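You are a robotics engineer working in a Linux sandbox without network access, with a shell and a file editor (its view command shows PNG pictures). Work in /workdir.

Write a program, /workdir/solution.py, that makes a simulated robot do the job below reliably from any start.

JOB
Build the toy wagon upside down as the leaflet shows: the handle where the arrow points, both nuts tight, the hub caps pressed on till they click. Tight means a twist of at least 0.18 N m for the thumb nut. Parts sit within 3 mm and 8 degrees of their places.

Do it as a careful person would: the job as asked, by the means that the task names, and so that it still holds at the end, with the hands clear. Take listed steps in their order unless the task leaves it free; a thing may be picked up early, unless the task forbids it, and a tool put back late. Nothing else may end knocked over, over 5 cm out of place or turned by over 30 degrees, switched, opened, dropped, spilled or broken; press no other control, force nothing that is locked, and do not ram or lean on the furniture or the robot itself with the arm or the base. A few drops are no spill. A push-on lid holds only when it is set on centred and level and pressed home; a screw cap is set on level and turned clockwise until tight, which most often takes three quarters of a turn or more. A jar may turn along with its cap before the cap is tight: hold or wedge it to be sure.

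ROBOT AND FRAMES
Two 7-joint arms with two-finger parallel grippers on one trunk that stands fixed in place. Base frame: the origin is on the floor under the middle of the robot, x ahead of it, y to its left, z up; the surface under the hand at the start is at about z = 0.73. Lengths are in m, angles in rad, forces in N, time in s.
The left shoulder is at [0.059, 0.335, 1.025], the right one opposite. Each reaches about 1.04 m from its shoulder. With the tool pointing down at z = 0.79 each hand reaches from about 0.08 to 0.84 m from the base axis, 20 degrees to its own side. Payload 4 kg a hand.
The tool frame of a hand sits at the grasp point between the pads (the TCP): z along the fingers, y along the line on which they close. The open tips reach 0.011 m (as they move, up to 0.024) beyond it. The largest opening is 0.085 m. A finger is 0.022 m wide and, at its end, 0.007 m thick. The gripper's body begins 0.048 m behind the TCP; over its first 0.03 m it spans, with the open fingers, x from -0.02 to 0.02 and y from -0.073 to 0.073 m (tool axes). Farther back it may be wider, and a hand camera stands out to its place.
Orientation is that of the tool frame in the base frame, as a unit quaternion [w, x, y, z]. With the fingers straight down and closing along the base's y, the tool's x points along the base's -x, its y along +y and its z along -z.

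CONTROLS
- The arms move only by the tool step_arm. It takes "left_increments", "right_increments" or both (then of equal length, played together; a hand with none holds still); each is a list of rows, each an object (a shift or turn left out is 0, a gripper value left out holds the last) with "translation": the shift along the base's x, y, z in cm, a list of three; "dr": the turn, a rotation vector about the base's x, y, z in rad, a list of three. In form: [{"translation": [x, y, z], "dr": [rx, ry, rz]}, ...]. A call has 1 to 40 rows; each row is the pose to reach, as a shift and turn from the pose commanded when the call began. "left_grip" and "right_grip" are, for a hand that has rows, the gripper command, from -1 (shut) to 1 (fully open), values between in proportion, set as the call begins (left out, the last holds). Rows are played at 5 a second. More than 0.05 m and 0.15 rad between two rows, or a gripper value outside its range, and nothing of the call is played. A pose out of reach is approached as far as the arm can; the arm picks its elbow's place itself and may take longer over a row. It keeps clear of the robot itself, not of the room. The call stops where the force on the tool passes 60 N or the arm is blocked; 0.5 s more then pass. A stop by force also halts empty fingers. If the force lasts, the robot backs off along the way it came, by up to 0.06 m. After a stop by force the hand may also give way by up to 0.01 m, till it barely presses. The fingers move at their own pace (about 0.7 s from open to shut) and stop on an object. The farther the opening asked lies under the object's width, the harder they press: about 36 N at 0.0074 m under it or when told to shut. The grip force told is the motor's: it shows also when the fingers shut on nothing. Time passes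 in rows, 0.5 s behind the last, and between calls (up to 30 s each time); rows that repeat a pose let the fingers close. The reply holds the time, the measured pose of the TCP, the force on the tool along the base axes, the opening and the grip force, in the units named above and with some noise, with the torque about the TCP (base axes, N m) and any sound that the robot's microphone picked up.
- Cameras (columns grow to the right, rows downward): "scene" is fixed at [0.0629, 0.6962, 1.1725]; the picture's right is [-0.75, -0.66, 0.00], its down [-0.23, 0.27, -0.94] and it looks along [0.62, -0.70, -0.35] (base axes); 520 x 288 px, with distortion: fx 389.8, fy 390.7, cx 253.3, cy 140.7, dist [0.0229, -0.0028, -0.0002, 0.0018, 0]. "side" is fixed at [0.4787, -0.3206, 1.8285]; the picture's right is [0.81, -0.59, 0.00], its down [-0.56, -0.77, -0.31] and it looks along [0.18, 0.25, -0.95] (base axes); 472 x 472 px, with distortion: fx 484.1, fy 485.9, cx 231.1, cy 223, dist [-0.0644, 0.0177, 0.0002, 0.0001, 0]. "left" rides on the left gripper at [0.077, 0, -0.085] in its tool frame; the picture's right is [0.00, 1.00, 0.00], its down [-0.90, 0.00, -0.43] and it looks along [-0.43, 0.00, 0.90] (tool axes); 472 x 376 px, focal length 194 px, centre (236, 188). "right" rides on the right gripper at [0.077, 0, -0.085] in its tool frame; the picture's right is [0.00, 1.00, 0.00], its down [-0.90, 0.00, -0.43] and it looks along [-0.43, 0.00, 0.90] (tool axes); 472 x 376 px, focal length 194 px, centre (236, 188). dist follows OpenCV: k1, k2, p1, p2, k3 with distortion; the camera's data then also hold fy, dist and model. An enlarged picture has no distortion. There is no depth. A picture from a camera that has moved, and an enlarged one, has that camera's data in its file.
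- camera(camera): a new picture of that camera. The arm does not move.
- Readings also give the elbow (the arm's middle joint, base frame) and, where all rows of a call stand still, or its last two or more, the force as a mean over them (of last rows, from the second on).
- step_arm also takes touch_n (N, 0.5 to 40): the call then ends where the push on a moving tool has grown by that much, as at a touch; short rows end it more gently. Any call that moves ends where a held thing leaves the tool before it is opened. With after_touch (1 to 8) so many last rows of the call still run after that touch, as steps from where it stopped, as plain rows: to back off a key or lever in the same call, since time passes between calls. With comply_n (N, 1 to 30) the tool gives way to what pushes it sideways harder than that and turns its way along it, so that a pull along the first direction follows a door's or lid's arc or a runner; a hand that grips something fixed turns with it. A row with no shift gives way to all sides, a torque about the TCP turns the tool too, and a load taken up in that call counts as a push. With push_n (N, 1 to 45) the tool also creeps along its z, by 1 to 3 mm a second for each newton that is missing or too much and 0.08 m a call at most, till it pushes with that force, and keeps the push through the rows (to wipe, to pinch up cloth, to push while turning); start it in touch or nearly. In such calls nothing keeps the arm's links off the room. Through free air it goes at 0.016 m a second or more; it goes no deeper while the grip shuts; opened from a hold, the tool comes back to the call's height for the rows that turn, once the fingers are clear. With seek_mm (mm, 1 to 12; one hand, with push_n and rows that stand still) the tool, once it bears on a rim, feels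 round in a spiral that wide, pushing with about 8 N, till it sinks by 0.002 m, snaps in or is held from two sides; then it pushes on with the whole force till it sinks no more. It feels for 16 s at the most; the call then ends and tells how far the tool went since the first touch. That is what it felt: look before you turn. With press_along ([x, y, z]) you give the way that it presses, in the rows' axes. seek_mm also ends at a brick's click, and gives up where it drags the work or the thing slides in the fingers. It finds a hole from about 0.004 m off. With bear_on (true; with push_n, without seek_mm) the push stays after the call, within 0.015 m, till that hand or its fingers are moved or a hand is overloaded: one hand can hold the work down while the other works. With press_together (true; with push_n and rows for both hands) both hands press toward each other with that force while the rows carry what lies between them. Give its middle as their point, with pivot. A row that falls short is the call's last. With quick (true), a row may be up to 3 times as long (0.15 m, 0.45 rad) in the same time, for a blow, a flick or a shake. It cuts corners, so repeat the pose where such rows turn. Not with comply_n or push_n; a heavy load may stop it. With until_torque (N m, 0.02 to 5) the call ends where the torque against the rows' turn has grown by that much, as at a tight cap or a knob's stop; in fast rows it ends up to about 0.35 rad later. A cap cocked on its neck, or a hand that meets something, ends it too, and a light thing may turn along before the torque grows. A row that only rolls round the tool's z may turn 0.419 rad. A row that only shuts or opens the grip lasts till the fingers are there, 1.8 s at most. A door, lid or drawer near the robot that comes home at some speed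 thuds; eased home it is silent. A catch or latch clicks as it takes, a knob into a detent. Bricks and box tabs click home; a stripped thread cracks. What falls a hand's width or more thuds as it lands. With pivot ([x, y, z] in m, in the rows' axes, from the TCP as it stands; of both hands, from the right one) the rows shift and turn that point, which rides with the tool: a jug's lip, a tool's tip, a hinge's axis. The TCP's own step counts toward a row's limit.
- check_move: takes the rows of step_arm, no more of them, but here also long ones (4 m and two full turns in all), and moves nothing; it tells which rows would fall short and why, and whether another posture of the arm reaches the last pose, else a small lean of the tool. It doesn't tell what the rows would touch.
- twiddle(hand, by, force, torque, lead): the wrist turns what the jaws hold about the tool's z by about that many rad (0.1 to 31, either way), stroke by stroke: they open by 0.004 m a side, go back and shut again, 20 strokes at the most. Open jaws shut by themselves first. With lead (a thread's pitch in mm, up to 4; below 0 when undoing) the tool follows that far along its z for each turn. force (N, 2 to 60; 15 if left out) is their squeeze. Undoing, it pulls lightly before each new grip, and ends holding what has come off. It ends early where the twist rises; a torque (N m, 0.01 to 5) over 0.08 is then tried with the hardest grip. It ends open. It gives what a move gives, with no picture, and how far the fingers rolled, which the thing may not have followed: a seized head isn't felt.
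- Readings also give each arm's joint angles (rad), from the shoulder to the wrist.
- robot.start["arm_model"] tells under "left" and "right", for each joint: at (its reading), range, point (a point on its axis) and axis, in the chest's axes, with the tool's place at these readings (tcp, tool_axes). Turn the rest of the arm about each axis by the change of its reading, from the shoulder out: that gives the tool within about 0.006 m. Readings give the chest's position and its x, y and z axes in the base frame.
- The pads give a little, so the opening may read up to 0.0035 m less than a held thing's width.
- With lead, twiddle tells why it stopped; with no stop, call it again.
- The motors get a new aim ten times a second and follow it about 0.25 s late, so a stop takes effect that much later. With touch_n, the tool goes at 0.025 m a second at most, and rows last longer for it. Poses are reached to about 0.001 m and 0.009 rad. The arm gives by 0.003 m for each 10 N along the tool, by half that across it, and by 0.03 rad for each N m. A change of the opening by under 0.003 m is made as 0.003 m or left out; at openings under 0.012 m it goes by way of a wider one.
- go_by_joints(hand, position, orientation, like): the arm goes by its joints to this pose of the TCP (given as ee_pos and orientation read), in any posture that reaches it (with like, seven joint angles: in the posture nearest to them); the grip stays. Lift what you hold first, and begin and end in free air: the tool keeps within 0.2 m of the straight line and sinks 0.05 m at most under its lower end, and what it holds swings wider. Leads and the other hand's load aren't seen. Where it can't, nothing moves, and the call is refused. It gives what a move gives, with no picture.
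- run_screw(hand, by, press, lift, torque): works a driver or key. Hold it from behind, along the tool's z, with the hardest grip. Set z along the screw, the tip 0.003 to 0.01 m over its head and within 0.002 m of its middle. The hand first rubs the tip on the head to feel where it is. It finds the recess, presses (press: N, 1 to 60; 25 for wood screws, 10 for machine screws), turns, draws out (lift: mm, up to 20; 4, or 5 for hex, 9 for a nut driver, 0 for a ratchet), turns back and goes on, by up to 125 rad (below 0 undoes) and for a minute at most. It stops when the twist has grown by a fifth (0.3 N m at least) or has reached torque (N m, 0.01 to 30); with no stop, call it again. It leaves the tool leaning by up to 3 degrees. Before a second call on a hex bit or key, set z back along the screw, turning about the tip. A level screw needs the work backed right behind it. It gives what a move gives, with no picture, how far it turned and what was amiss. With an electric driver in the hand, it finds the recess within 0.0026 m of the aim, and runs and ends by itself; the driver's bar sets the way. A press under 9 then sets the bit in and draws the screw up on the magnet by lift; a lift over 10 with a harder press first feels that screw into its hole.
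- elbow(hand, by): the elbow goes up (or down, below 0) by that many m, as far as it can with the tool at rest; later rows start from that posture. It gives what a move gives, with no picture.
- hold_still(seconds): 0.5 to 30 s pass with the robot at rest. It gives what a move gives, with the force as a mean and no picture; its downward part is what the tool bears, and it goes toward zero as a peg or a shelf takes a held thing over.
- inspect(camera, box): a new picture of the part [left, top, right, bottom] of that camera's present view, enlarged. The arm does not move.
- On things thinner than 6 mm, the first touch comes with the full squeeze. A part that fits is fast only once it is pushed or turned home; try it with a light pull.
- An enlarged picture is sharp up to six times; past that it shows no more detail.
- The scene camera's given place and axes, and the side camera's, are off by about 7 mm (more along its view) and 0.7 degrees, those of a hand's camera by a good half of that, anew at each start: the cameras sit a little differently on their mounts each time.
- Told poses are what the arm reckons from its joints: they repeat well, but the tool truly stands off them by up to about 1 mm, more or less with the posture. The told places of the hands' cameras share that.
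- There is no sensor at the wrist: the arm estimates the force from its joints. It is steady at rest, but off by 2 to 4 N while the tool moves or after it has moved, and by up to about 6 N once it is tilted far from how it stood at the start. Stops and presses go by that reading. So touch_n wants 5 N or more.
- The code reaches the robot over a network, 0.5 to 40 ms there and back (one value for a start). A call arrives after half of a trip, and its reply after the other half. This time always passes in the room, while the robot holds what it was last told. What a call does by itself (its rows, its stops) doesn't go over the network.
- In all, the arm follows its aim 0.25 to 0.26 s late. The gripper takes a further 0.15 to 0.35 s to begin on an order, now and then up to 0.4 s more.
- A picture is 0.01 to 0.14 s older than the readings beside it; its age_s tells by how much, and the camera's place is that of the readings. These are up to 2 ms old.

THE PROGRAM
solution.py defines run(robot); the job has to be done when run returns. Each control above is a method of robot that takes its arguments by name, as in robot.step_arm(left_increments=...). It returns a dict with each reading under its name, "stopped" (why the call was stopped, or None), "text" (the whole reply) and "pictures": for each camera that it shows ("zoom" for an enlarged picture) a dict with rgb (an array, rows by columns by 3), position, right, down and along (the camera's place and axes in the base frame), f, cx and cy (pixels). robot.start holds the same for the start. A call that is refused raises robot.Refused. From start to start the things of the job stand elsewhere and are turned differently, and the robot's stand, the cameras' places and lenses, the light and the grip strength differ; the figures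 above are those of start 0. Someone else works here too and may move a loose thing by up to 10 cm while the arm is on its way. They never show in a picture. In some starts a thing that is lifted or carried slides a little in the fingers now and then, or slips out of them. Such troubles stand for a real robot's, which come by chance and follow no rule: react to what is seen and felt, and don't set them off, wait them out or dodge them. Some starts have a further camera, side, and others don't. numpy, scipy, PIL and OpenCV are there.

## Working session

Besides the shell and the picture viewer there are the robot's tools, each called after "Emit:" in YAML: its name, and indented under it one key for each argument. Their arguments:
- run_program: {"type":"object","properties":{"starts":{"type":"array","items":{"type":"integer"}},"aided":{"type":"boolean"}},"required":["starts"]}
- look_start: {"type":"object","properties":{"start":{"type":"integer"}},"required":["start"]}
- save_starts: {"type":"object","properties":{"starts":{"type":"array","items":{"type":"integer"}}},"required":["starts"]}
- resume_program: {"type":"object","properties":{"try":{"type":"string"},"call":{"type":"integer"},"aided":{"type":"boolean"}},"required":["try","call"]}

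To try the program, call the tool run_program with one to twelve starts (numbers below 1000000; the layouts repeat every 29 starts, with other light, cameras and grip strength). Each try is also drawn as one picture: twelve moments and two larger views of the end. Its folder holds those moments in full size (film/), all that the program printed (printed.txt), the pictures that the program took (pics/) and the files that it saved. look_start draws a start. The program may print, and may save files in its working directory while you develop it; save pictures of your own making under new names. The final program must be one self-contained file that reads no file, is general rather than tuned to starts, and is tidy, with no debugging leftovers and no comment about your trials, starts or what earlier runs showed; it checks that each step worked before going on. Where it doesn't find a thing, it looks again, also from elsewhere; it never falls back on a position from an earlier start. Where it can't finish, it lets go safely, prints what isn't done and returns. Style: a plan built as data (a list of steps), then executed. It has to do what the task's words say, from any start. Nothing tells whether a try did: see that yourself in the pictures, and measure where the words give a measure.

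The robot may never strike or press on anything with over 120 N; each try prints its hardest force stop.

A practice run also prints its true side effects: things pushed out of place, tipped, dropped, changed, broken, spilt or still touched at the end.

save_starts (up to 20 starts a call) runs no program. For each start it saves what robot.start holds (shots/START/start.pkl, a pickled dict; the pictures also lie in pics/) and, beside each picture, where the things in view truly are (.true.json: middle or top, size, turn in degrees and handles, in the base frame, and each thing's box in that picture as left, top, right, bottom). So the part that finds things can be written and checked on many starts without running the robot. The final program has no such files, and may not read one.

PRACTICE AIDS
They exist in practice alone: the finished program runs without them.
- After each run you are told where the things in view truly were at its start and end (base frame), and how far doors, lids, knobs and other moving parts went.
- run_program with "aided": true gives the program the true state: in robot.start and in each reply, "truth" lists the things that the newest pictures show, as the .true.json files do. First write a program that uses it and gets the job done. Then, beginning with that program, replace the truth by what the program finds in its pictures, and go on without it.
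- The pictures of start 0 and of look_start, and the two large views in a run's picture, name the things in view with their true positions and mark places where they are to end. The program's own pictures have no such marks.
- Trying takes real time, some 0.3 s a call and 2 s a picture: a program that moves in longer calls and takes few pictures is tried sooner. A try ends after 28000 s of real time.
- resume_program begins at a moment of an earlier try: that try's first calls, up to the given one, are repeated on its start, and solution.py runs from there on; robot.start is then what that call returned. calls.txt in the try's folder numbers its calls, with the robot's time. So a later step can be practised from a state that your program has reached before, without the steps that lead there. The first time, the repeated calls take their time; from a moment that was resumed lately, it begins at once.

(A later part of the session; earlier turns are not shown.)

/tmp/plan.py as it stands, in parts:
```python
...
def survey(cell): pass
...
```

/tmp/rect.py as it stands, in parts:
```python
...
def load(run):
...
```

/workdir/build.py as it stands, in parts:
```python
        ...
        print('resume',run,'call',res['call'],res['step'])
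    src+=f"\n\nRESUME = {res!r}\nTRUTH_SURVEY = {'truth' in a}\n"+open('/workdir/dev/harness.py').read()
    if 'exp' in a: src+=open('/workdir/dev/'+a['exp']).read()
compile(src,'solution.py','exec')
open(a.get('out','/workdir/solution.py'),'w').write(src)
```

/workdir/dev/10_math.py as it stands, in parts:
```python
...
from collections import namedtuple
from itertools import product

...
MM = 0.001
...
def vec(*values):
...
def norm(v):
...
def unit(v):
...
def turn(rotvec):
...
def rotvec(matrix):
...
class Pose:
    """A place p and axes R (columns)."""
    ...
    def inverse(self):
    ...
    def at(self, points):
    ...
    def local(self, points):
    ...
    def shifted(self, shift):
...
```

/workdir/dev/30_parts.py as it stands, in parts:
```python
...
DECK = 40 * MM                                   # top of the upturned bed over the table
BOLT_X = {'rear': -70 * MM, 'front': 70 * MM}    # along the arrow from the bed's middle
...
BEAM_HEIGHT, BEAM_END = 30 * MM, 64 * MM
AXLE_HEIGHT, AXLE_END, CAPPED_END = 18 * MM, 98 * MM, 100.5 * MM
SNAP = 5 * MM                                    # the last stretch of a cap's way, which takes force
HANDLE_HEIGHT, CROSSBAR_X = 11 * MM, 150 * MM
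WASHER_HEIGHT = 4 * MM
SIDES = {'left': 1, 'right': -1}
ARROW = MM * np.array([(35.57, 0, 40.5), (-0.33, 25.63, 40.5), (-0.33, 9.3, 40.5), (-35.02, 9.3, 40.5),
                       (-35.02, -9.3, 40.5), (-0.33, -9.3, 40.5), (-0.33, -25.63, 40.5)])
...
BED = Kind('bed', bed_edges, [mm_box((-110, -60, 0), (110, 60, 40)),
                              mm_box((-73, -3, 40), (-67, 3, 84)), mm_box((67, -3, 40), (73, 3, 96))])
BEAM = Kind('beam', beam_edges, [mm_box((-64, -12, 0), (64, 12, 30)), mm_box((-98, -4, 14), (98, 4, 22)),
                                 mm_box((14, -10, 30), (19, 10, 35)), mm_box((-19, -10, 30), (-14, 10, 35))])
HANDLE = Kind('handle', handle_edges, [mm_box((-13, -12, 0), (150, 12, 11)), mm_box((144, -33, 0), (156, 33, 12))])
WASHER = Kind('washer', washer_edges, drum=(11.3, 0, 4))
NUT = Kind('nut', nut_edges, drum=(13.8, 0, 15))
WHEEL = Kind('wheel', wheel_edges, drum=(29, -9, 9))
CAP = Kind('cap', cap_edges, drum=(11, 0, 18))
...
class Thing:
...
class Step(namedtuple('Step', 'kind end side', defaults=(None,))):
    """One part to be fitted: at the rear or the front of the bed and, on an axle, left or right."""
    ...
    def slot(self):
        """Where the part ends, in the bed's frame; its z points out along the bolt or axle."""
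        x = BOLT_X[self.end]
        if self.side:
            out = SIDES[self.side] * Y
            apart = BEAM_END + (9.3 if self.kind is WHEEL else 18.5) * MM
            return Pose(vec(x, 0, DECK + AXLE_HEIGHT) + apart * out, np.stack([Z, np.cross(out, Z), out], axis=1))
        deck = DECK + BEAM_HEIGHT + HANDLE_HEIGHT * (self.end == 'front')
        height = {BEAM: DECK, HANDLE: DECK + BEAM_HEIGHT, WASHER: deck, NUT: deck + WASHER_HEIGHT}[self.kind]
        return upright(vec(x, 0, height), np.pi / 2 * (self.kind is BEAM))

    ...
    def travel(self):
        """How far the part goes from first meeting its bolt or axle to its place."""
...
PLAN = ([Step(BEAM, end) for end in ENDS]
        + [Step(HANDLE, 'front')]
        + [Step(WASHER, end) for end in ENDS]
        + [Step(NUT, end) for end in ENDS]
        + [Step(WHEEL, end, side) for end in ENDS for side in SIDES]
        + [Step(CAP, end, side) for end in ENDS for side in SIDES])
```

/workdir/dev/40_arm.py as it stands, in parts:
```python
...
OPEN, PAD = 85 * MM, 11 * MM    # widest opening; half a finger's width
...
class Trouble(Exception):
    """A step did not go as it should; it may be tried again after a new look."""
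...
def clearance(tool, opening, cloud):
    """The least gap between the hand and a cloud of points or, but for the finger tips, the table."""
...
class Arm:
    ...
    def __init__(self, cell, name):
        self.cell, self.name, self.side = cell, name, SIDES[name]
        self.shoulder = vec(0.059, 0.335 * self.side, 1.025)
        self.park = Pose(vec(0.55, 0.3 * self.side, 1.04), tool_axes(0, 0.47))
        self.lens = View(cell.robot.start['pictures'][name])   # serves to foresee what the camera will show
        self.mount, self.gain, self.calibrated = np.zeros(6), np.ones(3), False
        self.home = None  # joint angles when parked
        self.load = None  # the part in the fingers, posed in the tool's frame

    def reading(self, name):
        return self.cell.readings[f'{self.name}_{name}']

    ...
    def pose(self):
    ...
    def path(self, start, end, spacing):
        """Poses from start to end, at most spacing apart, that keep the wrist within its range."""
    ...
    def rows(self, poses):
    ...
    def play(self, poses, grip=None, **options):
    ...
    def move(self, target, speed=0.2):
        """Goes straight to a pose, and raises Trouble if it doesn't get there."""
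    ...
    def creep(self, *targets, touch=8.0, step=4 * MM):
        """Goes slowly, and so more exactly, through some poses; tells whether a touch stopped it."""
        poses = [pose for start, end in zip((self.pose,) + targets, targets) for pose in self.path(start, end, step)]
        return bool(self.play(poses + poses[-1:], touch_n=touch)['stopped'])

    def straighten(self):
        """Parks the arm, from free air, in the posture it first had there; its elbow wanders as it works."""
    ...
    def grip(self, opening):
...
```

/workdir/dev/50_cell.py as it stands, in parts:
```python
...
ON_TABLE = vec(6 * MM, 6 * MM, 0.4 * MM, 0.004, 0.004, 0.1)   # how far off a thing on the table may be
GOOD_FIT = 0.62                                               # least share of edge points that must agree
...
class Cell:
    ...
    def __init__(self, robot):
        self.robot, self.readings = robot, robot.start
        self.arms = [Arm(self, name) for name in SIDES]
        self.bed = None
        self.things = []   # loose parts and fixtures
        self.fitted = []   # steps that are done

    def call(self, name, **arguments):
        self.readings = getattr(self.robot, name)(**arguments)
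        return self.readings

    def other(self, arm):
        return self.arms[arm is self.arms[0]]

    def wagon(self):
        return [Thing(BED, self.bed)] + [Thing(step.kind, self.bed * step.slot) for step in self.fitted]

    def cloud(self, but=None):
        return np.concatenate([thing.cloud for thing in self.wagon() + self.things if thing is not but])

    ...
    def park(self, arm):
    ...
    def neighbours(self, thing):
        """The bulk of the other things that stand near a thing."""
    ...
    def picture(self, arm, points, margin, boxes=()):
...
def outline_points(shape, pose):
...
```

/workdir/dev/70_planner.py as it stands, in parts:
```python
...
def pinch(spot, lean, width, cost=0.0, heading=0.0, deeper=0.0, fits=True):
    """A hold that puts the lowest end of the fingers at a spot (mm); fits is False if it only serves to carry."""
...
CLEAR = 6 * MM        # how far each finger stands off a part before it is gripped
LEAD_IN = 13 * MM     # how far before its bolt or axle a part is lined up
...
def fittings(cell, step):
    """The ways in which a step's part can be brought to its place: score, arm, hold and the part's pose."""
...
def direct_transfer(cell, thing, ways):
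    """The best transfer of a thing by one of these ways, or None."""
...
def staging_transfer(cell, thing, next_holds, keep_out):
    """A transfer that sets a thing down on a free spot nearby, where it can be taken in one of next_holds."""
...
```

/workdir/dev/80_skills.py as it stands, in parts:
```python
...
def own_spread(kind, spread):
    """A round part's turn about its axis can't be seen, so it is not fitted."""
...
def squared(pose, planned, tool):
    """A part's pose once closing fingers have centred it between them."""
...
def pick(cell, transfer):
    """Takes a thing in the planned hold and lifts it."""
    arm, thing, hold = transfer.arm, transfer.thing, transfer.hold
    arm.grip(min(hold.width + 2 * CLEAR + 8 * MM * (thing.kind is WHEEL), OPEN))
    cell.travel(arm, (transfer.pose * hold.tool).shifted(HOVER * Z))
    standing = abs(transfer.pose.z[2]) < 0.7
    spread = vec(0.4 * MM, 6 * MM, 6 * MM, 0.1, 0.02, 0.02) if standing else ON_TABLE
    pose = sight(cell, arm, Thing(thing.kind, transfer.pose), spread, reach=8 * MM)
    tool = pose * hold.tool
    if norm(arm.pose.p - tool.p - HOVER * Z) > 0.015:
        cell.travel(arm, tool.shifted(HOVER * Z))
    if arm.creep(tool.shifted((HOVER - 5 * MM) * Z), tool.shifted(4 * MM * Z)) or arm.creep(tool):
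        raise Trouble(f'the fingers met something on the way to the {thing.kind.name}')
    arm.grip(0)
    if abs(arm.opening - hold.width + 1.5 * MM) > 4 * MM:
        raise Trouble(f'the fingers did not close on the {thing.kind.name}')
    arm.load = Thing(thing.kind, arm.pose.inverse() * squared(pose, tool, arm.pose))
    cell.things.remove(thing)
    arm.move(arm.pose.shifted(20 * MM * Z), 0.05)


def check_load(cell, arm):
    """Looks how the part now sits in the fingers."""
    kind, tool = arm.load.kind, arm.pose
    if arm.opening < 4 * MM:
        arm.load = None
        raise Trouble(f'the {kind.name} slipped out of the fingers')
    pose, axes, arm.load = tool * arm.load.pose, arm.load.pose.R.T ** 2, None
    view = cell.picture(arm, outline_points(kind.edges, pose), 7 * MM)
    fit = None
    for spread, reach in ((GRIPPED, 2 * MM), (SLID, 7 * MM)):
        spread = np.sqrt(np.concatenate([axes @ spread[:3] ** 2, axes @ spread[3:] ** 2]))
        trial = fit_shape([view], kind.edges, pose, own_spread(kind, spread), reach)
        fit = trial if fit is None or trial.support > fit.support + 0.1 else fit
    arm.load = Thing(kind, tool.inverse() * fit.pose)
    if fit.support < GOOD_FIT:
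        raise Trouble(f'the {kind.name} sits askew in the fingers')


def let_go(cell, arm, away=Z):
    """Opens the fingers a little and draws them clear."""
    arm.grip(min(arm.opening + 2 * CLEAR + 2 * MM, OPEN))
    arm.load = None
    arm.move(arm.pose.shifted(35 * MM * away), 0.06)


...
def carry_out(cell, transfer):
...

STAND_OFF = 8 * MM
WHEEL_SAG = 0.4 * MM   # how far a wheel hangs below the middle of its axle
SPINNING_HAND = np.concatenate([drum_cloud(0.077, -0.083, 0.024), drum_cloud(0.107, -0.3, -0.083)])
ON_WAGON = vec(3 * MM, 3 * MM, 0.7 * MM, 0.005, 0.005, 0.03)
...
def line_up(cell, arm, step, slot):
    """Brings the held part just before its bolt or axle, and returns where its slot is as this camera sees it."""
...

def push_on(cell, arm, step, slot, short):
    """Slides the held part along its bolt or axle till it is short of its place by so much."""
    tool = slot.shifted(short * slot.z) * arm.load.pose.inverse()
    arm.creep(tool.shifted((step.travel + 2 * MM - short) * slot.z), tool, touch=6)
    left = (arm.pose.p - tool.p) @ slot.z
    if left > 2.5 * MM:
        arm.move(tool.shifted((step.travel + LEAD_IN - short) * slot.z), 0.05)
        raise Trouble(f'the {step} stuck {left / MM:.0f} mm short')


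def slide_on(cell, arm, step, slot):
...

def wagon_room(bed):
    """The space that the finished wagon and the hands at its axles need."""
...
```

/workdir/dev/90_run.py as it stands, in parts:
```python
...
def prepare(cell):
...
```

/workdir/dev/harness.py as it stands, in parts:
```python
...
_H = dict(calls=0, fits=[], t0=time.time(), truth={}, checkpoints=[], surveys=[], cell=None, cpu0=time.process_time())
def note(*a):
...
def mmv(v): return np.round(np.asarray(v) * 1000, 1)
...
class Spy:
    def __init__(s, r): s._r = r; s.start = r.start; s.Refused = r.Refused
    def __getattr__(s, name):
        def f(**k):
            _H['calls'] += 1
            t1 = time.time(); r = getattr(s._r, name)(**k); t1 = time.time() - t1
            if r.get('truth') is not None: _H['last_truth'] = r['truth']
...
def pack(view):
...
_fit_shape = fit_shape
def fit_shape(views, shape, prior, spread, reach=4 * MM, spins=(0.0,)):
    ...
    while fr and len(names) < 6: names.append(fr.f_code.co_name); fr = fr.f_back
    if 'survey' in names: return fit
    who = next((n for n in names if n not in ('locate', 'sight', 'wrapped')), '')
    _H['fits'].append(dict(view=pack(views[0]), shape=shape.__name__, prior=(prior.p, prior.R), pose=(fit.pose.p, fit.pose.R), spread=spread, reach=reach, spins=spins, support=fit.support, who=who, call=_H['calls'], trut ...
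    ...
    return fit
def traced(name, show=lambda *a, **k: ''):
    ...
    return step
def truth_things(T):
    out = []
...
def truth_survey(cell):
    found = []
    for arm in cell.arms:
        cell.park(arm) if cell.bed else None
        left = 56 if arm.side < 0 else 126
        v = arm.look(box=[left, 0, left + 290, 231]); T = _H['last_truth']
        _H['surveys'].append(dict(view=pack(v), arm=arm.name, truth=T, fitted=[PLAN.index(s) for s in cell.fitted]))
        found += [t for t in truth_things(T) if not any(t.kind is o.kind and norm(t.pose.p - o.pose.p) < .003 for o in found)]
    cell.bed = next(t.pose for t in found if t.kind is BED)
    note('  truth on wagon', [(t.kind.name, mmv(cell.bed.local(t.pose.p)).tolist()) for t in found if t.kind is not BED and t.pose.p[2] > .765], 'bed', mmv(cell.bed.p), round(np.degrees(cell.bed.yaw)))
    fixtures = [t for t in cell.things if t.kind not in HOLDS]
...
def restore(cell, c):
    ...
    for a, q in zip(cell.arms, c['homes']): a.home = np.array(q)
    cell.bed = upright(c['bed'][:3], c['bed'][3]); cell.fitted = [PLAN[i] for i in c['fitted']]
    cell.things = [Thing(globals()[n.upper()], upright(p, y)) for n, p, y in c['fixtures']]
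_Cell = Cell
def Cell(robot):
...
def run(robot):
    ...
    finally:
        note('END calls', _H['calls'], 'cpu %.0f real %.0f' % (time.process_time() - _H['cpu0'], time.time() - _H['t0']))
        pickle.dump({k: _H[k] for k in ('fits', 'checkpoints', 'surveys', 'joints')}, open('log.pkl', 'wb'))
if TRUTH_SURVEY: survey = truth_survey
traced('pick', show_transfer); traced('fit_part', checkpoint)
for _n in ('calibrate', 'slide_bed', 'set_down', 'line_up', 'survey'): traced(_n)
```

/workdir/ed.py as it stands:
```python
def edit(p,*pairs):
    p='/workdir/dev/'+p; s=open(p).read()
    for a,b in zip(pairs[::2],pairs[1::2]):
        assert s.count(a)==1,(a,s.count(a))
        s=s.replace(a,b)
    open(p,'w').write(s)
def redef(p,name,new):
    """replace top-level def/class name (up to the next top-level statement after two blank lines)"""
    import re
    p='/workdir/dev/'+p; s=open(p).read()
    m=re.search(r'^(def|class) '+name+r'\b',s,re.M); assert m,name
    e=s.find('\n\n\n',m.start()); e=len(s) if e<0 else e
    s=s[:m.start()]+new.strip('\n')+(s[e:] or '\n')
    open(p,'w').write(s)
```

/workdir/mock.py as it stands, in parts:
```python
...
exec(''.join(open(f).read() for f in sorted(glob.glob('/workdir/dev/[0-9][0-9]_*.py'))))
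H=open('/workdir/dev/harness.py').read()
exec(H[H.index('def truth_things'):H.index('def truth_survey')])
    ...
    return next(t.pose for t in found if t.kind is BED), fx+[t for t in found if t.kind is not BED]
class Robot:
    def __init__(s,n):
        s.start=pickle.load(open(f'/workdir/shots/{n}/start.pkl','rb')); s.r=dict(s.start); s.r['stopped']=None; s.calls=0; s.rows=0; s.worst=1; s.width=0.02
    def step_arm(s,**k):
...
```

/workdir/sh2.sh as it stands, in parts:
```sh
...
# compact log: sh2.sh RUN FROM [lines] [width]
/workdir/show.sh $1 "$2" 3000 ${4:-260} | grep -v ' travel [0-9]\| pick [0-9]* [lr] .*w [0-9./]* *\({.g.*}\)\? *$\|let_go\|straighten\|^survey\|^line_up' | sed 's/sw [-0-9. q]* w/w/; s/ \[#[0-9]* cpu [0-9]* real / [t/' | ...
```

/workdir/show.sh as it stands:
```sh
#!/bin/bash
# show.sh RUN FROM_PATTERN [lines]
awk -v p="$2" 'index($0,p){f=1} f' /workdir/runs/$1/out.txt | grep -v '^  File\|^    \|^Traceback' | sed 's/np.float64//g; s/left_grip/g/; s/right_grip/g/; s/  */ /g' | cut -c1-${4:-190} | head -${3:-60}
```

Emit:
resume_program:
  try: "015_start16"
  call: 309
  aided: true

```text
start 16: the program ran to its end; ended at 869 s after 24 calls; force stops 0; side effects: tw wheel0 is still touched; picture: runs/019_start16/film.png
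truly, at the start (base frame, m): wagon bed middle [0.648, -0.036, 0.778], turned -57.0 degrees; axle beam middle [0.541, 0.284, 0.747], turned -98.0 degrees; wagon wheel middle [0.741, 0.229, 0.764], turned 177.0 degrees; wagon wheel middle [0.738, 0.163, 0.764], turned 177.0 degrees; thick washer middle [0.837, -0.123, 0.74], turned -84.0 degrees; axle beam middle [0.531, -0.233, 0.747], turned -76.0 degrees; wagon wheel middle [0.735, -0.223, 0.764], turned -23.0 degrees; wagon wheel middle [0.709, -0.283, 0.764], turned -23.0 degrees; thick washer middle [0.842, -0.173, 0.74], turned -84.0 degrees; wagon handle middle [0.828, 0.209, 0.736], turned -3.0 degrees; hub cap middle [0.601, 0.138, 0.739], turned -57.0 degrees; hub cap middle [0.665, 0.152, 0.739], turned -78.0 degrees; thumb nut middle [0.552, -0.373, 0.737], turned -65.0 degrees; hub cap middle [0.613, -0.226, 0.739], turned -99.0 degrees; hub cap middle [0.622, -0.305, 0.739], turned -96.0 degrees; thumb nut middle [0.711, -0.366, 0.737], turned -107.0 degrees
truly, at the end (base frame, m): wagon bed middle [0.599, -0.01, 0.778], turned -86.0 degrees; axle beam middle [0.668, -0.004, 0.787], turned -86.0 degrees; wagon wheel middle [0.659, 0.113, 0.789], turned 18.0 degrees; wagon wheel middle [0.524, 0.058, 0.787], turned -176.0 degrees; axle beam middle [0.529, -0.015, 0.787], turned -86.0 degrees; wagon wheel middle [0.534, -0.088, 0.787], turned 5.0 degrees; wagon wheel middle [0.709, -0.283, 0.764], turned -23.0 degrees; thick washer middle [0.668, -0.004, 0.814], turned -50.0 degrees; wagon handle middle [0.739, 0.002, 0.806], turned -85.0 degrees; hub cap middle [0.601, 0.138, 0.739], turned -57.0 degrees; hub cap middle [0.665, 0.152, 0.739], turned -78.0 degrees; thumb nut middle [0.529, -0.015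, 0.811], turned 7.0 degrees; hub cap middle [0.613, -0.226, 0.739], turned -99.0 degrees; hub cap middle [0.622, -0.305, 0.739], turned -96.0 degrees; thumb nut middle [0.668, -0.004, 0.823], turned -85.0 degrees; wheel rack middle [0.737, 0.196, 0.735], turned -93.0 degrees
.py", line 1137, in push_on
    raise Trouble(f'the {step} stuck {left / MM:.0f} mm short')
<run_path>.Trouble: the front left wheel stuck 3 mm short
```

```bash
cd /workdir && R=$(ls runs | tail -1) && grep '^touch\|^push\|^back\|^fit_part\|TROUBLE\|END\|Error\|Refused\|push_on' runs/$R/out.txt | sed 's/  */ /g; s/array//g; s/sw [-0-9. q]* w/w/' | cut -c1-215; grep 'truth on' runs/$R/out.txt | tail -1 | grep -o "('cap[^)]*)"
```

```text
fit_part front left wheel [#314 cpu 0 real 3]
 #332 867s push_on 12 l [662.9 71.7 797.5] F [ 0.4 2.2 -0.6] w 57.7/38 
 #333 869s push_on 6 l [659.3 112.8 798.5] F [-1.6 -0.6 -1.1] w 57.7/37 
TROUBLE fit_part the front left wheel stuck 3 mm short
 push_on(cell, arm, step, line_up(cell, arm, step, slot), 0)
 File "solution.py", line 1137, in push_on
END calls 333 cpu 1 real 35
```

```bash
cd /workdir && python3 - <<'E'
from ed import *
edit('40_arm.py',"""        \"\"\"Goes slowly, and so more exactly, through some poses; tells whether a touch stopped it.\"\"\"
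""","""        \"\"\"Goes slowly, and so more exactly, through some poses; tells whether a touch stopped it twice.\"\"\"
""","""        return bool(self.play(poses + poses[-1:], touch_n=touch)['stopped'])
""","""        for _ in range(2):
            if not self.play(poses + poses[-1:], touch_n=touch)['stopped']:
                return False
            poses = poses[np.argmin([norm(pose.p - self.pose.p) for pose in poses]):]
        return True
""")
redef('80_skills.py','push_on','''
def push_on(cell, arm, step, slot, short):
    """Slides the held part along its bolt or axle till it is short of its place by so much."""
    tool, way = slot.shifted(short * slot.z) * arm.load.pose.inverse(), step.travel - short
    arm.creep(tool.shifted((way + 2 * MM) * slot.z), tool.shifted(-DRAG * bool(step.side) * slot.z), touch=6)
    left = (arm.pose.p - tool.p) @ slot.z
    if left > min(way / 2, 6 * MM):
        arm.move(tool.shifted((way + LEAD_IN) * slot.z), 0.05)
        raise Trouble(f'the {step} stuck {left / MM:.0f} mm short')
''')
edit('80_skills.py',"STAND_OFF = 8 * MM\n","STAND_OFF = 8 * MM\nDRAG = 3 * MM          # how far the arm gives when a part rubs on its axle\n")
E
python3 build.py truth resume=015_start16:front_left_wheel
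```

```text
resume 015_start16 call 309 front left wheel
```

Emit:
resume_program:
  try: "015_start16"
  call: 309
  aided: true

```text
start 16: the program ran to its end; ended at 1189 s after 190 calls; force stops 0; side effects: tw hub1 is still touched; picture: runs/020_start16/film.png
truly, at the start (base frame, m): wagon bed middle [0.648, -0.036, 0.778], turned -57.0 degrees; axle beam middle [0.541, 0.284, 0.747], turned -98.0 degrees; wagon wheel middle [0.741, 0.229, 0.764], turned 177.0 degrees; wagon wheel middle [0.738, 0.163, 0.764], turned 177.0 degrees; thick washer middle [0.837, -0.123, 0.74], turned -84.0 degrees; axle beam middle [0.531, -0.233, 0.747], turned -76.0 degrees; wagon wheel middle [0.735, -0.223, 0.764], turned -23.0 degrees; wagon wheel middle [0.709, -0.283, 0.764], turned -23.0 degrees; thick washer middle [0.842, -0.173, 0.74], turned -84.0 degrees; wagon handle middle [0.828, 0.209, 0.736], turned -3.0 degrees; hub cap middle [0.601, 0.138, 0.739], turned -57.0 degrees; hub cap middle [0.665, 0.152, 0.739], turned -78.0 degrees; thumb nut middle [0.552, -0.373, 0.737], turned -65.0 degrees; hub cap middle [0.613, -0.226, 0.739], turned -99.0 degrees; hub cap middle [0.622, -0.305, 0.739], turned -96.0 degrees; thumb nut middle [0.711, -0.366, 0.737], turned -107.0 degrees
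truly, at the end (base frame, m): wagon bed middle [0.626, -0.004, 0.778], turned -87.0 degrees; axle beam middle [0.696, 0.0, 0.787], turned -87.0 degrees; wagon wheel middle [0.692, 0.074, 0.787], turned 3.0 degrees; wagon wheel middle [0.553, 0.066, 0.787], turned 3.0 degrees; axle beam middle [0.557, -0.008, 0.787], turned -87.0 degrees; wagon wheel middle [0.56, -0.081, 0.787], turned 3.0 degrees; wagon wheel middle [0.7, -0.073, 0.787], turned 3.0 degrees; thick washer middle [0.696, 0.0, 0.814], turned -51.0 degrees; wagon handle middle [0.767, 0.004, 0.806], turned -87.0 degrees; hub cap middle [0.552, 0.085, 0.788], turned -177.0 degrees; hub cap middle [0.691, 0.093, 0.788], turned -177.0 degrees; thumb nut middle [0.557, -0.008, 0.811], turned 6.0 degrees; hub cap middle [0.561, -0.101, 0.788], turned 3.0 degrees; hub cap middle [0.701, -0.094, 0.788], turned 3.0 degrees; thumb nut middle [0.696, 0.0, 0.823], turned -86.0 degrees; wheel rack middle [0.737, 0.196, 0.735], turned -93.0 degrees
on.py", line 634, in move
    raise Trouble(f'the {self.name} arm did not get to its pose')
<run_path>.Trouble: the right arm did not get to its pose
```

```bash
cd /workdir && R=$(ls runs | tail -1) && grep '^touch\|^push\|^back\|^fit_part\|TROUBLE\|END\|Error\|Refused\|push_on' runs/$R/out.txt | sed 's/  */ /g; s/array//g; s/sw [-0-9. q]* w/w/' | cut -c1-215; grep 'truth on' runs/$R/out.txt | tail -1 | grep -o "('cap[^)]*)"
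```

```text
fit_part front left wheel [#314 cpu 0 real 2]
 #332 868s push_on 13 l [663.5 71. 797.7] F [ 0.9 -1.3 -0.7] w 57.7/38 row 13 (left hand): the force on the tool changed by as much as was asked (hand on the other arm); the commanded pose now lies on the row's line
 #333 869s push_on 3 l [664.1 69. 797.8] F [ 1.4 2.1 -0.4] w 57.7/37 
fit_part front right wheel [#341 cpu 1 real 47]
 #357 913s push_on 12 r [673.4 -77.7 798.3] F [ 3. -0.5 -1. ] w 57.7/38 row 12 (right hand): TOUCH 
 #358 914s push_on 3 r [673.6 -77.7 798.1] F [ 1.8 -1.4 1.3] w 57.7/37 
fit_part rear left cap [#365 cpu 2 real 95]
 #383 964s push_on 6 l [521.4 96.9 796.5] F [ 1.1 -1.1 -1.3] w 21.5/38 
push 12 [([-0.1, -2.2, -1.1]), ([-0.2, 2.5, 0.2])] F [([-2.3, 12.1, 0.3]), ([ 0.9, -11.6, 3.7])] gap 200.5 []
push 20 [([ 0.1, -2.4, -1.1]), ([-0.1, 2.6, 0.2])] F [([-4.4, 19.7, 2.1]), ([ 1.4, -19.6, 4.6])] gap 200.2 []
push 28 [([ 1.3, -3.7, -0.4]), ([1. , 3. , 0.2])] F [([-4.9, 28.3, 3.5]), ([ 1.2, -28.1, 7.4])] gap 198.5 ['heard: snap']
push 36 [([ 2.1, -3.8, -0.2]), ([1.7, 3.3, 0.4])] F [([-6.2, 34.6, 5. ]), ([ 1.8, -36.4, 7.2])] gap 198.2 []
push 45 [([8.5, 6.7, 0.9]), ([-3.5, 13.7, 0.8])] F [([ 0.4, -0.1, -1.8]), ([ 3.8, -1.2, 0.1])] gap 198.6 ['stops so far: 1', 'stopped in row 10 (left hand): the arm was blocked; the commanded pose is now the measure
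back [([ 8.6, 18.5, 1.2]), ([-3.2, 2.7, 0.5])] F [([ 0.1, -0.1, -0.8]), ([3. , 2. , 0.2])] gap 221.3 ['stops so far: 1']
fit_part rear right cap [#400 cpu 3 real 215]
 #418 1034s push_on 7 r [ 533.1 -116. 796.8] F [-0.3 -1.6 -1.8] w 21.5/38 {'stops so far': 1} 
push 12 [([ 0.4, -2.1, -0.2]), ([0.5, 2. , 0.4])] F [([-2.5, 12.2, 3. ]), ([ -1.8, -11.5, 2.6])] gap 204.6 ['stops so far: 1']
push 20 [([ 1.1, -2.1, -0.2]), ([1.3, 3.4, 0.8])] F [([-2.1, 20.3, 4.4]), ([ -1.3, -18.6, 3.9])] gap 203.2 ['heard: snap', 'stops so far: 1']
push 28 [([ 1.6, -2.4, -0.1]), ([1.7, 3.4, 0.9])] F [([-3.4, 28.9, 6.2]), ([ -3. , -27. , 5.8])] gap 202.9 ['stops so far: 1']
push 36 [([ 2.4, -2.9, 0.3]), ([2.6, 3.3, 0.9])] F [([-4.6, 36.5, 7.9]), ([ -5.2, -35.8, 6.5])] gap 202.5 ['stops so far: 1']
push 45 [([ 3. , -13.5, 0.3]), ([ 8.5, -7.3, 2.3])] F [([0. , 2.4, 1.4]), ([ 1.2, 0.4, -0.6])] gap 202.7 ['stops so far: 2', 'stopped in row 10 (right hand): the arm was blocked; the commanded pose is now the measur
back [([ 3. , -2.9, 0.8]), ([ 8.8, -19.2, 1.9])] F [([-0.7, -0.8, 0. ]), ([-0.5, 2.1, 0.6])] gap 225.1 ['stops so far: 2']
fit_part front left cap [#435 cpu 4 real 362]
 #453 1105s push_on 6 l [671.4 104.1 797.3] F [-0.6 -2.6 -0.6] w 21.5/38 {'stops so far': 2} 
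push 12 [([ 1.3, -3.4, 0.5]), ([1.8, 2. , 0.8])] F [([-2.1, 11.6, 3.4]), ([ -0.7, -13.1, 1.5])] gap 200.2 ['stops so far: 2']
push 20 [([ 3.1, -3.5, 0.6]), ([3. , 2.6, 0.6])] F [([-4. , 19.8, 5. ]), ([ -1.3, -21.4, 4.9])] gap 199.5 ['stops so far: 2']
push 28 [([ 4.2, -4.2, 0.8]), ([4.5, 3. , 0.9])] F [([-5.7, 28.2, 6.3]), ([ -1.8, -29.6, 6.5])] gap 198.4 ['heard: snap', 'stops so far: 2']
push 36 [([ 7.7, -0.8, 2. ]), ([8.6, 6. , 1. ])] F [([-1.6, 1.3, -0.3]), ([-1. , -2.1, 1. ])] gap 198.9 ['stops so far: 3', 'stopped in row 10 (left hand): the arm was blocked; the commanded pose is now the measured
push 45 [([19.4, 3.5, 3. ]), ([21.3, 12.2, 1.6])] F [([-1.3, 1.4, 1.6]), ([-1.5, -3.2, -0.2])] gap 196.9 ['stops so far: 4', 'stopped in row 10 (left hand): the arm was blocked; the commanded pose is now the measure
back [([19.8, 16.1, 2.3]), ([21.6, 0.6, 1.8])] F [([-0.7, -0.7, 1.4]), ([-0.1, 1.7, -0.9])] gap 221.2 ['stops so far: 4']
fit_part front right cap [#470 cpu 5 real 460]
 #488 1175s push_on 6 r [ 701.9 -111.8 797.4] F [ 2.2 -0.8 -1.7] w 21.5/38 {'stops so far': 4} 
TROUBLE fit_part the right arm did not get to its pose
 back_up(cell, arm, step.end, CAPPED_END + SNAP)
END calls 499 cpu 6 real 558
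('cap', [-69.2, 92.8, 58.0])
('cap', [69.0, 93.5, 58.0])
('cap', [-69.0, -93.5, 58.0])
```

```bash
cd /workdir && ./show.sh 020_start16 '#488' 14 290; grep -c 'other arm' runs/0*/out.txt | grep -v ':0'
```

```text
 #488 1175s push_on 6 r [ 701.9 -111.8 797.4] F [ 2.2 -0.8 -1.7] sw 0.2 q -0.7 1.2 -1.1 w 21.5/38 {'stops so far': 4} 
 #489 1177s let_go 6 r [ 702.4 -110.9 797.7] F [ 0.8 0.6 -1.7] sw 0.2 q -0.7 1.2 -1.2 w 35.7/0 {'g': (-0.16)} {'stops so far': 4} 
 #490 1178s let_go 4 r [ 703.5 -135.8 822.2] F [ 1.5 -1.1 -2.1] sw 0.2 q -0.7 1.2 -1.2 w 35.7/0 {'stops so far': 4} 
brace [ 70. -117.5 70.4] [1.62, -0.0, -0.0] 3.0
 #491 1181s brace 6 r [ 703.5 -135.6 822.3] F [ 1.5 -0.9 -2.1] sw 0.2 q -0.7 1.2 -1.2 w 0.0/30 {'g': (-1.0)} {'stops so far': 4} 
 #492 1183s travel 31 r [ 701.7 -133.8 818.6] F [ 0.4 1.3 -1.8] sw 0.5 q -0.6 1.9 -1.2 w 0.0/30 {'right hand out of reach, approached as far as the arm can': 'row 5 (row 5: joint 4 at its end (1 is at the shoulder); short by 0.001 m and 0.087 rad)', 'stops so far': 4} 
 #493 1184s travel elbow r [ 701.9 -134. 819. ] F [ 0.3 1.2 -1.8] sw 0.5 q -0.6 1.9 -1.2 w 0.0/31 {'by': (0.15)} {'right hand out of reach, approached as far as the arm can': 'row 1', 'stops so far': 4} 
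 #494 1185s travel 27 r [ 700.2 -134.3 818.5] F [ 0.7 -0.2 -1.6] sw 0.8 q -0.6 1.9 -1.2 w 0.0/30 {'right hand out of reach, approached as far as the arm can': 'row 1 (row 1: joint 4 at its end (1 is at the shoulder); short by 0.002 m and 0.087 rad)', 'stops so far': 4} 
 #495 1186s travel elbow r [ 700.2 -134.3 818.5] F [ 0.5 -0.1 -1.6] sw 0.8 q -0.6 1.9 -1.2 w 0.0/30 {'by': (0.15)} {'right hand out of reach, approached as far as the arm can': 'row 1', 'stops so far': 4} 
 #496 1186s travel 27 r [ 698.7 -133.6 818.5] F [ 0.5 0.6 -1.7] sw 0.8 q -0.6 1.9 -1.2 w 0.0/31 {'right hand out of reach, approached as far as the arm can': 'row 1 (row 1: joint 4 at its end (1 is at the shoulder); short by 0.002 m and 0.087 rad)', 'stops so far': 4} 
 #497 1187s travel elbow r [ 698.8 -133.7 818.6] F [ 0.6 0.6 -1.7] sw 0.8 q -0.6 1.9 -1.2 w 0.0/30 {'by': (0.15)} {'right hand out of reach, approached as far as the arm can': 'row 1', 'stops so far': 4} 
 #498 1188s travel 26 r [ 697.5 -134.3 818.5] F [ 1. 1. -2.8] sw 0.7 q -0.5 1.9 -1.2 w 0.0/31 {'right hand out of reach, approached as far as the arm can': 'row 1 (row 1: joint 4 at its end (1 is at the shoulder); short by 0.002 m and 0.087 rad)', 'stops so far': 4} 
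 #499 1189s travel elbow r [ 697.5 -134.3 818.4] F [ 1.1 0.9 -2.8] sw 0.7 q -0.5 1.9 -1.2 w 0.0/30 {'by': (0.15)} {'right hand out of reach, approached as far as the arm can': 'row 1', 'stops so far': 4} 
TROUBLE fit_part the right arm did not get to its pose
runs/010_start16/out.txt:12
runs/020_start16/out.txt:1
```

```bash
cd /workdir && python3 - <<'E'
from ed import *
edit('30_parts.py',"98 * MM, 100.5 * MM\nSNAP = 5 * MM  ","98 * MM, 102 * MM\nSNAP = 2 * MM  ","(9.3 if self.kind is WHEEL else 18.5)","(9.3 if self.kind is WHEEL else 20.2)")
edit('50_cell.py',"""        self.fitted = []   # steps that are done
""","""        self.fitted = []   # steps whose part is on the wagon
        self.fast = set()  # steps whose nut was felt to be tight, or whose cap was heard to click
        self.clicks = 0
""","""        self.readings = getattr(self.robot, name)(**arguments)
        return self.readings
""","""        try:
            self.readings = getattr(self.robot, name)(**arguments)
        except self.robot.Refused as refusal:
            raise Trouble(f'the robot refused: {refusal}') from None
        self.clicks += any(word in str(self.readings.get('heard')) for word in ('snap', 'click'))
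        for arm in self.arms:
            if arm.load and (arm.opening < 4 * MM or 'left the tool' in str(self.readings['stopped'])):
                kind, arm.load = arm.load.kind, None
                raise Trouble(f'the {kind.name} slipped out of the fingers')
        return self.readings
""")
edit('40_arm.py',"""        self.load = None  # the part in the fingers, posed in the tool's frame
""","""        self.load = None  # the part in the fingers, posed in the tool's frame
        self.source = None  # where that part was taken from
        self.bias = np.zeros(3)  # how far off this arm's camera sees the wagon when parked
""")
edit('80_skills.py',"""    if arm.opening < 4 * MM:
        arm.load = None
        raise Trouble(f'the {kind.name} slipped out of the fingers')
""","","""    arm.load = Thing(thing.kind, arm.pose.inverse() * squared(pose, tool, arm.pose))
""","""    arm.source = squared(pose, tool, arm.pose)
    arm.load = Thing(thing.kind, arm.pose.inverse() * arm.source)
""","""    arm.grip(min(arm.opening + 2 * CLEAR + 2 * MM, OPEN))
    arm.load = None
""","""    arm.load = None
    arm.grip(min(arm.opening + 2 * CLEAR + 2 * MM, OPEN))
""","""    arm.load = Thing(kind, tool.inverse() * fit.pose)
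    if fit.support < GOOD_FIT:
""","""    arm.load = Thing(kind, tool.inverse() * (pose if fit.support < GOOD_FIT else fit.pose))
    if fit.support < GOOD_FIT:
""")
s=open('dev/80_skills.py').read()
a=s.index('def push_on('); b=s.index('def wagon_room(')
s=s[:a]+'''def push_on(cell, arm, step, slot, short):
    """Slides the held part along its bolt or axle till it is short of its place by so much."""
    slot = line_up(cell, arm, step, slot)
    tool, way = slot.shifted(short * slot.z) * arm.load.pose.inverse(), step.travel - short
    beyond = DRAG if step.side or step.kind is NUT else 0
    arm.creep(tool.shifted((way + 2 * MM) * slot.z), tool.shifted(-beyond * slot.z), touch=6, step=min(way / 3, 4 * MM))
    left = (arm.pose.p - tool.p) @ slot.z
    if left > min(0.6 * way, 6 * MM):
        arm.move(tool.shifted((way + LEAD_IN) * slot.z), 0.05)
        raise Trouble(f'the {step} stuck {left / MM:.0f} mm short')


def brace(cell, arm, tools, way, keep_off):
    """Brings an arm's shut fingers just before the wagon, to go on along a way, at the best of some poses."""
    cloud = cell.cloud()

    def score(tool):
        before = tool.shifted(-STAND_OFF * way)
        ease = min(arm.ease(tool), arm.ease(before.shifted(0.04 * Z)))
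        room = ease > 0 and min(clearance(before, 0, cloud) / (5 * MM), clearance(tool, 0, keep_off) / (25 * MM), 1)
        return ease + 2 * room if room > 0.3 else -1

    tool = max(tools, key=score)
    if score(tool) < 0:
        raise Trouble(f'the {arm.name} hand has no room to hold the wagon')
    arm.grip(0)
    cell.travel(arm, tool.shifted(-STAND_OFF * way))
    return tool


def hold_down(cell, arm, step):
    """Presses the bed onto the table, away from the nut that the other hand is to turn."""
    away = -np.sign(BOLT_X[step.end])
    tools = [cell.bed * pinch((away * x, arm.side * 42, DECK / MM), lean, 0, heading=heading - arm.side * np.pi / 2).tool
             for x in (30, 10, 96) for lean in (0.8, 0.6, 1.0) for heading in (0, 0.35, -0.35, 0.7, -0.7)]
    tool = brace(cell, arm, tools, -Z, cell.other(arm).pose.at(SPINNING_HAND))
    if not arm.creep(tool.shifted(-12 * MM * Z), touch=6, step=2 * MM):
        raise Trouble('the fingers did not meet the bed')
    arm.play([arm.pose] * 8, push_n=14, press_along=[0, 0, -1], bear_on=True)


def back_up(cell, arm, end):
    """Stands an arm's shut fingers just beyond its own end of an axle."""
    cap = Step(CAP, end, arm.name)
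    length = CAPPED_END + SNAP * (cap not in cell.fast) if cap in cell.fitted else AXLE_END
    spot = vec(BOLT_X[end], arm.side * (length + PAD + 1 * MM), DECK + AXLE_HEIGHT - 12 * MM) / MM
    tool = cell.bed * pinch(spot, 0.0, 0, heading=arm.side * np.pi / 2).tool
    arm.creep(brace(cell, arm, [tool], -arm.side * cell.bed.y, cell.other(arm).cloud))


def stand_back(cell, arm):
    arm.move(arm.pose.shifted(12 * MM * arm.side * cell.bed.y), 0.05)


def tighten(cell, arm, step):
    """Screws down the nut between the fingers while the other hand keeps the bed from turning along."""
    helper, arm.load = cell.other(arm), None
    hold_down(cell, helper, step)
    for _ in range(5):
        stopped = cell.call('twiddle', hand=arm.name, by=25, torque=TIGHT, lead=PITCH / MM)['stopped']
        if stopped:
            break
    arm.move(arm.pose.shifted(0.04 * Z))
    arm.play(arm.path(arm.pose, Pose(arm.park.p, arm.pose.R), 0.04))
    arm.straighten()
    helper.play([helper.pose.shifted(k * 0.015 * Z) for k in (1, 2, 3)])
    if 'torque asked' not in str(stopped):
        raise Trouble(f'the {step} did not come tight')
    cell.fast.add(step)


def squeeze(cell, step):
    """With a hand at each end of an axle, presses ever harder till its loose cap clicks."""
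    (left, right), clicks = cell.arms, cell.clicks
    for force in (15, 22, 29, 36, 45):
        stopped = cell.call('step_arm', **left.rows([left.pose] * 7), **right.rows([right.pose] * 7), push_n=force,
                            press_together=True, pivot=list((left.pose.p - right.pose.p) / 2))['stopped']
        if stopped or cell.clicks > clicks:
            break
    apart = [k * 4 * MM * cell.bed.y for k in (1, 2, 3, 3)]
    cell.call('step_arm', **left.rows([left.pose.shifted(d) for d in apart]),
              **right.rows([right.pose.shifted(-d) for d in apart]))
    if cell.clicks == clicks:
        raise Trouble(f'the {step} did not click')
    cell.fast.add(step)


def lay_on(cell, arm, step, slot):
    push_on(cell, arm, step, slot, step.drop)
    cell.fitted.append(step)
    let_go(cell, arm)


def screw_on(cell, arm, step, slot):
    push_on(cell, arm, step, slot, THREAD)
    cell.fitted.append(step)
    tighten(cell, arm, step)


def slide_on(cell, arm, step, slot):
    back_up(cell, cell.other(arm), step.end)
    lay_on(cell, arm, step, slot)
    stand_back(cell, cell.other(arm))


def press_on(cell, arm, step, slot):
    back_up(cell, cell.other(arm), step.end)
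    clicks = cell.clicks
    push_on(cell, arm, step, slot, SNAP + 1 * MM)
    cell.fitted.append(step)
    let_go(cell, arm, unit(Z + (cell.bed * slot).z))
    if cell.clicks > clicks:
        cell.fast.add(step)
        stand_back(cell, cell.other(arm))
    else:
        back_up(cell, arm, step.end)
        squeeze(cell, step)


SEATING = {BEAM: lay_on, HANDLE: lay_on, WASHER: lay_on, NUT: screw_on, WHEEL: slide_on, CAP: press_on}


def take_part(cell, step):
    """Takes the handiest part for a step, if need be by way of a better spot; returns the transfer."""
    for _ in range(4):
        ways = fittings(cell, step)
        parts = [thing for thing in cell.things if thing.kind is step.kind]
        if not ways or not parts:
            raise Trouble(f'no {step.kind.name} is in sight' if ways else f'no hand can reach the place of the {step}')
        transfers = [t for t in (direct_transfer(cell, thing, ways) for thing in parts) if t]
        if transfers:
            transfer = max(transfers, key=lambda t: t.score)
            pick(cell, transfer)
            return transfer
        holds = [(arm, hold) for _, arm, hold, _ in ways]
        staging = next((t for t in (staging_transfer(cell, thing, holds, wagon_room(cell.bed)) for thing in parts) if t), None)
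        if staging is None:
            break
        carry_out(cell, staging)
        survey(cell)
    raise Trouble(f'no hand can take the {step.kind.name} the right way')


def fit_part(cell, step):
    transfer = take_part(cell, step)
    arm, slot = transfer.arm, cell.bed.inverse() * transfer.target
    for last_try in (False, False, True):
        try:
            return SEATING[step.kind](cell, arm, step, slot)
        except Trouble:
            if last_try or not arm.load:
                raise


def examine(cell, step):
    """Looks from the parked hands for a step's part on the wagon; returns its pose, or None."""
    kind, place = step.kind, cell.bed * step.slot
    priors = [place.shifted(out * place.z) for out in np.arange(0, min(step.travel, 0.03), 4 * MM)]
    points = np.concatenate([outline_points(kind.edges, prior) for prior in (priors[0], priors[-1])])
    views = []
    for arm in cell.arms:
        if step.side in (None, arm.name):
            views.append(cell.picture(arm, points, 5 * MM, cell.neighbours(Thing(kind, place))))
            views[-1].camera = views[-1].camera.shifted(-arm.bias)
    spread = own_spread(kind, vec(0.7 * MM, 0.7 * MM, 3 * MM, 0.02, 0.02, 0.1))
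    fit = max((fit_shape(views, kind.edges, prior, spread, 0) for prior in priors), key=lambda fit: fit.support)
    return fit.pose if fit.support > GOOD_FIT else None


'''+s[b:]
s=s.replace("STAND_OFF = 8 * MM\n","STAND_OFF = 8 * MM     # how far off the wagon a helping hand comes down\nTIGHT = 0.3            # N m\n")
open('dev/80_skills.py','w').write(s)
edit('30_parts.py',"WASHER_HEIGHT = 4 * MM\n","WASHER_HEIGHT = 4 * MM\nPITCH, THREAD = 1 * MM, 6 * MM                   # a nut's way for one turn, and for all its turns\n")
redef('90_run.py','run','''
def recover(cell):
    """Puts back what is held, frees the fingers and parks both arms."""
    for arm in cell.arms:
        if arm.load:
            with suppress(Trouble):
                tool = arm.source * arm.load.pose.inverse()
                cell.travel(arm, tool.shifted(25 * MM * Z))
                arm.creep(tool, touch=6)
        arm.load = None
        with suppress(Trouble):
            if norm(arm.pose.p - arm.park.p) > 0.01:
                if arm.opening > 2 * MM and arm.reading('gripper_force') > 10:
                    arm.grip(min(arm.opening + 2 * CLEAR, OPEN))
                arm.play([arm.pose.shifted(k * 0.015 * Z) for k in (1, 2, 3)])
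    for arm in cell.arms:
        try:
            cell.park(arm)
        except Trouble:
            with suppress(Trouble):
                arm.play(arm.path(arm.pose, Pose(arm.park.p, arm.pose.R), 0.04))
                arm.straighten()


def accomplish(cell, step):
    """Does a step and checks it, trying again after any trouble."""
    for _ in range(6):
        try:
            prepare(cell)
            if step not in cell.fitted:
                examine(cell, step)
                fit_part(cell, step)
                survey(cell)
            if examine(cell, step) is None:
                note('NOT SEEN', step)
            return
        except Trouble as trouble:
            reason = trouble
            recover(cell)
            survey(cell)
    raise Trouble(f'{step}: {reason}')


def run(robot):
    cell = Cell(robot)
    for arm in cell.arms:
        if cell.bed is None:
            arm.move(arm.park)
            arm.straighten()
    survey(cell)
    for step in PLAN:
        if step not in cell.fitted:
            accomplish(cell, step)
''')
edit('10_math.py',"from itertools import product","from contextlib import suppress\nfrom itertools import product")
edit('harness.py',"for _n in ('calibrate', 'slide_bed', 'set_down', 'line_up', 'survey'): traced(_n)","""for _n in ('calibrate', 'slide_bed', 'set_down', 'line_up', 'survey', 'recover'): traced(_n)
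if FAST:
    def tighten(cell, arm, step):
        let_go(cell, arm); cell.fast.add(step)""",
"""    if 'survey' in names: return fit
""","""    if 'survey' in names or 'examine' in names:
        _H['last_fits'] = _H.get('last_fits', []) + [(views, fit)]
        return fit
""","""def truth_things(T):""","""_examine = examine
def examine(cell, step):
    _H['last_fits'] = []; r = _examine(cell, step); views, fit = max(_H['last_fits'], key=lambda e: e[1].support); place = cell.bed * step.slot
    _H.setdefault('exams', []).append(dict(views=[pack(v) for v in views], step=PLAN.index(step), on=step in cell.fitted, bed=(cell.bed.p, cell.bed.R), pose=(fit.pose.p, fit.pose.R), support=fit.support, truth=_H.get('last_truth')))
    note(f"  exam{len(_H['exams']) - 1} {step} on={step in cell.fitted} sup {fit.support:.2f} n {fit.count} off", mmv(place.local(fit.pose.p)), np.degrees(rotvec(place.R.T @ fit.pose.R)))
    return r
def truth_things(T):""","('fits', 'checkpoints', 'surveys', 'joints')}","('fits', 'checkpoints', 'surveys', 'joints', 'exams') if k in _H}",
"""fitted=[PLAN.index(s) for s in cell.fitted]))
        found +=""","""fitted=[PLAN.index(s) for s in cell.fitted], opening=arm.opening, tool=(arm.pose.p, arm.pose.R)))
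        if cell.bed:
            f = _fit_shape([v], bed_edges, next(t.pose for t in truth_things(T) if t.kind is BED), ON_TABLE); arm.seen = f.pose.p
        found +=""","""    note('  truth on wagon'""","""    for arm in cell.arms: arm.bias = getattr(arm, 'seen', cell.bed.p) - cell.bed.p
    note('  bias', [mmv(a.bias).tolist() for a in cell.arms], 'tilted', [(t['name'], t['centre'], t['yaw'], t['tilt']) for s in _H['surveys'][-2:] for t in s['truth'] if t['centre'][2] < .77 and t['tilt'] > 3 and not (t['name'] == 'wagon wheel' and t['centre'][2] > .762)])
    note('  truth on wagon'""","    for arm in cell.arms:\n        cell.park(arm) if cell.bed else None\n","    for arm in cell.arms: cell.park(arm) if cell.bed else None\n    for arm in cell.arms:\n",
"cell.fitted = [PLAN[i] for i in c['fitted']]\n","cell.fitted = [PLAN[i] for i in c['fitted']]; cell.fast = set(cell.fitted)\n",
"""    def __getattr__(s, name):
        def f(**k):
            _H['calls'] += 1
""","""    def __getattr__(s, name):
        def f(**k):
            _H['calls'] += 1; _H.setdefault('wall0', time.strftime('%H:%M:%S'))
""","note('END calls',","note('END', _H.get('wall0'), time.strftime('%H:%M:%S'), 'calls',")
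s=open('build.py').read().replace("""TRUTH_SURVEY = {'truth' in a}\\n""","""TRUTH_SURVEY = {'truth' in a}\\nFAST = {'fast' in a}\\n"""); open('build.py','w').write(s)
s=open('mock.py').read().replace("class Robot:\n","class Robot:\n    Refused=KeyError\n"); open('mock.py','w').write(s)
s=open('/tmp/plan.py').read().replace("SEATING[NUT]=SEATING[CAP]=slide_on","def tighten(cell,arm,step):\n    _c=arm.creep; h=cell.other(arm); h.creep=lambda *a,**k: True; hold_down(cell,h,step); del h.creep; let_go(cell,arm)\ndef squeeze(cell,step): cell.fast.add(step)").replace("prepare(cell); fit_part(cell,step)","prepare(cell); fit_part(cell,step); [cell.park(a) for a in cell.arms]"); open('plan.py','w').write(s)
E
python3 plan.py 0 1 2 3 2>&1 | cut -c1-150 | tail -30; python3 build.py truth fast
```

```text
0 bed [0.71 0.03 0.73] -0.14
   left handle [904.  83. 730.] [0.12, 0.45, -0.0] -> [765. 380. 730.] [-0.52, 0.45, -0.0] score 1.90
   left handle [765. 380. 730.] [1.05, 0.4, -0.0] -> [667. -16. 800.] [0.03, 0.4, -0.0] score -1.24
   right washer [ 867. -223.  738.] [0.79, 0.6, -0.0] -> [528. -19. 800.] [1.86, 0.6, -0.0] score -1.36
   right washer [ 853. -271.  738.] [0.79, 0.6, -0.0] -> [667. -16. 811.] [1.6, 0.6, -0.0] score -0.55
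  calls 318 rows 2465 cpu 14
1 bed [0.69 0.04 0.73] 0.07
   right beam [ 597. -187.  730.] [1.66, 0.74, -0.0] -> [ 710. -411.  730.] [1.05, 0.74, -0.0] score 1.80
   right cap [553. -70. 730.] [0.79, -0.0, -0.0] -> [ 620. -170.  730.] [0.52, -0.0, -0.0] score 2.00
   left handle [825. 181. 730.] [0.12, 0.5, -0.0] -> [765.  80. 730.] [-0.52, 0.5, -0.0] score 1.95
   right washer [ 815. -264.  738.] [1.05, 0.74, -0.0] -> [528. -23. 800.] [1.88, 0.74, -0.0] score -1.41
  TROUBLE front washer no hand can take the washer the right way
  calls 119 rows 873 cpu 12
2 bed [0.68 0.   0.73] 0.12
   right cap [ 731. -127.  730.] [0.26, -0.0, -0.0] -> [ 650. -260.  730.] [0.26, -0.0, -0.0] score 1.99
   left handle [803. 135. 730.] [0.05, 0.5, -0.0] -> [765.  80. 730.] [-0.52, 0.5, -0.0] score 1.95
   right washer [ 836. -135.  738.] [1.05, 0.6, -0.0] -> [528. -18. 799.] [1.85, 0.6, -0.0] score -0.75
   right nut [ 819. -315.  730.] [0.0, 0.5, -0.0] -> [ 740. -350.  730.] [0.79, 0.5, -0.0] score 1.87
  calls 353 rows 2643 cpu 15
3 bed [ 0.68 -0.03  0.73] 0.21
   left cap [594.  89. 730.] [-0.52, -0.0, -0.0] -> [590. 140. 730.] [-0.52, -0.0, -0.0] score 1.99
   left handle [820. 209. 730.] [-0.05, 0.3, -0.0] -> [765. 320. 730.] [-0.52, 0.3, -0.0] score 1.79
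   left handle [765. 320. 730.] [1.05, 0.4, -0.0] -> [667. -13. 800.] [0.02, 0.4, -0.0] score -0.61
   right washer [ 846. -208.  738.] [0.79, 0.6, -0.0] -> [528. -15. 800.] [1.85, 0.6, -0.0] score -1.17
   right nut [ 808. -327.  730.] [0.26, 0.5, -0.0] -> [ 740. -320.  730.] [0.79, 0.5, -0.0] score 1.88
  calls 327 rows 2541 cpu 15
```

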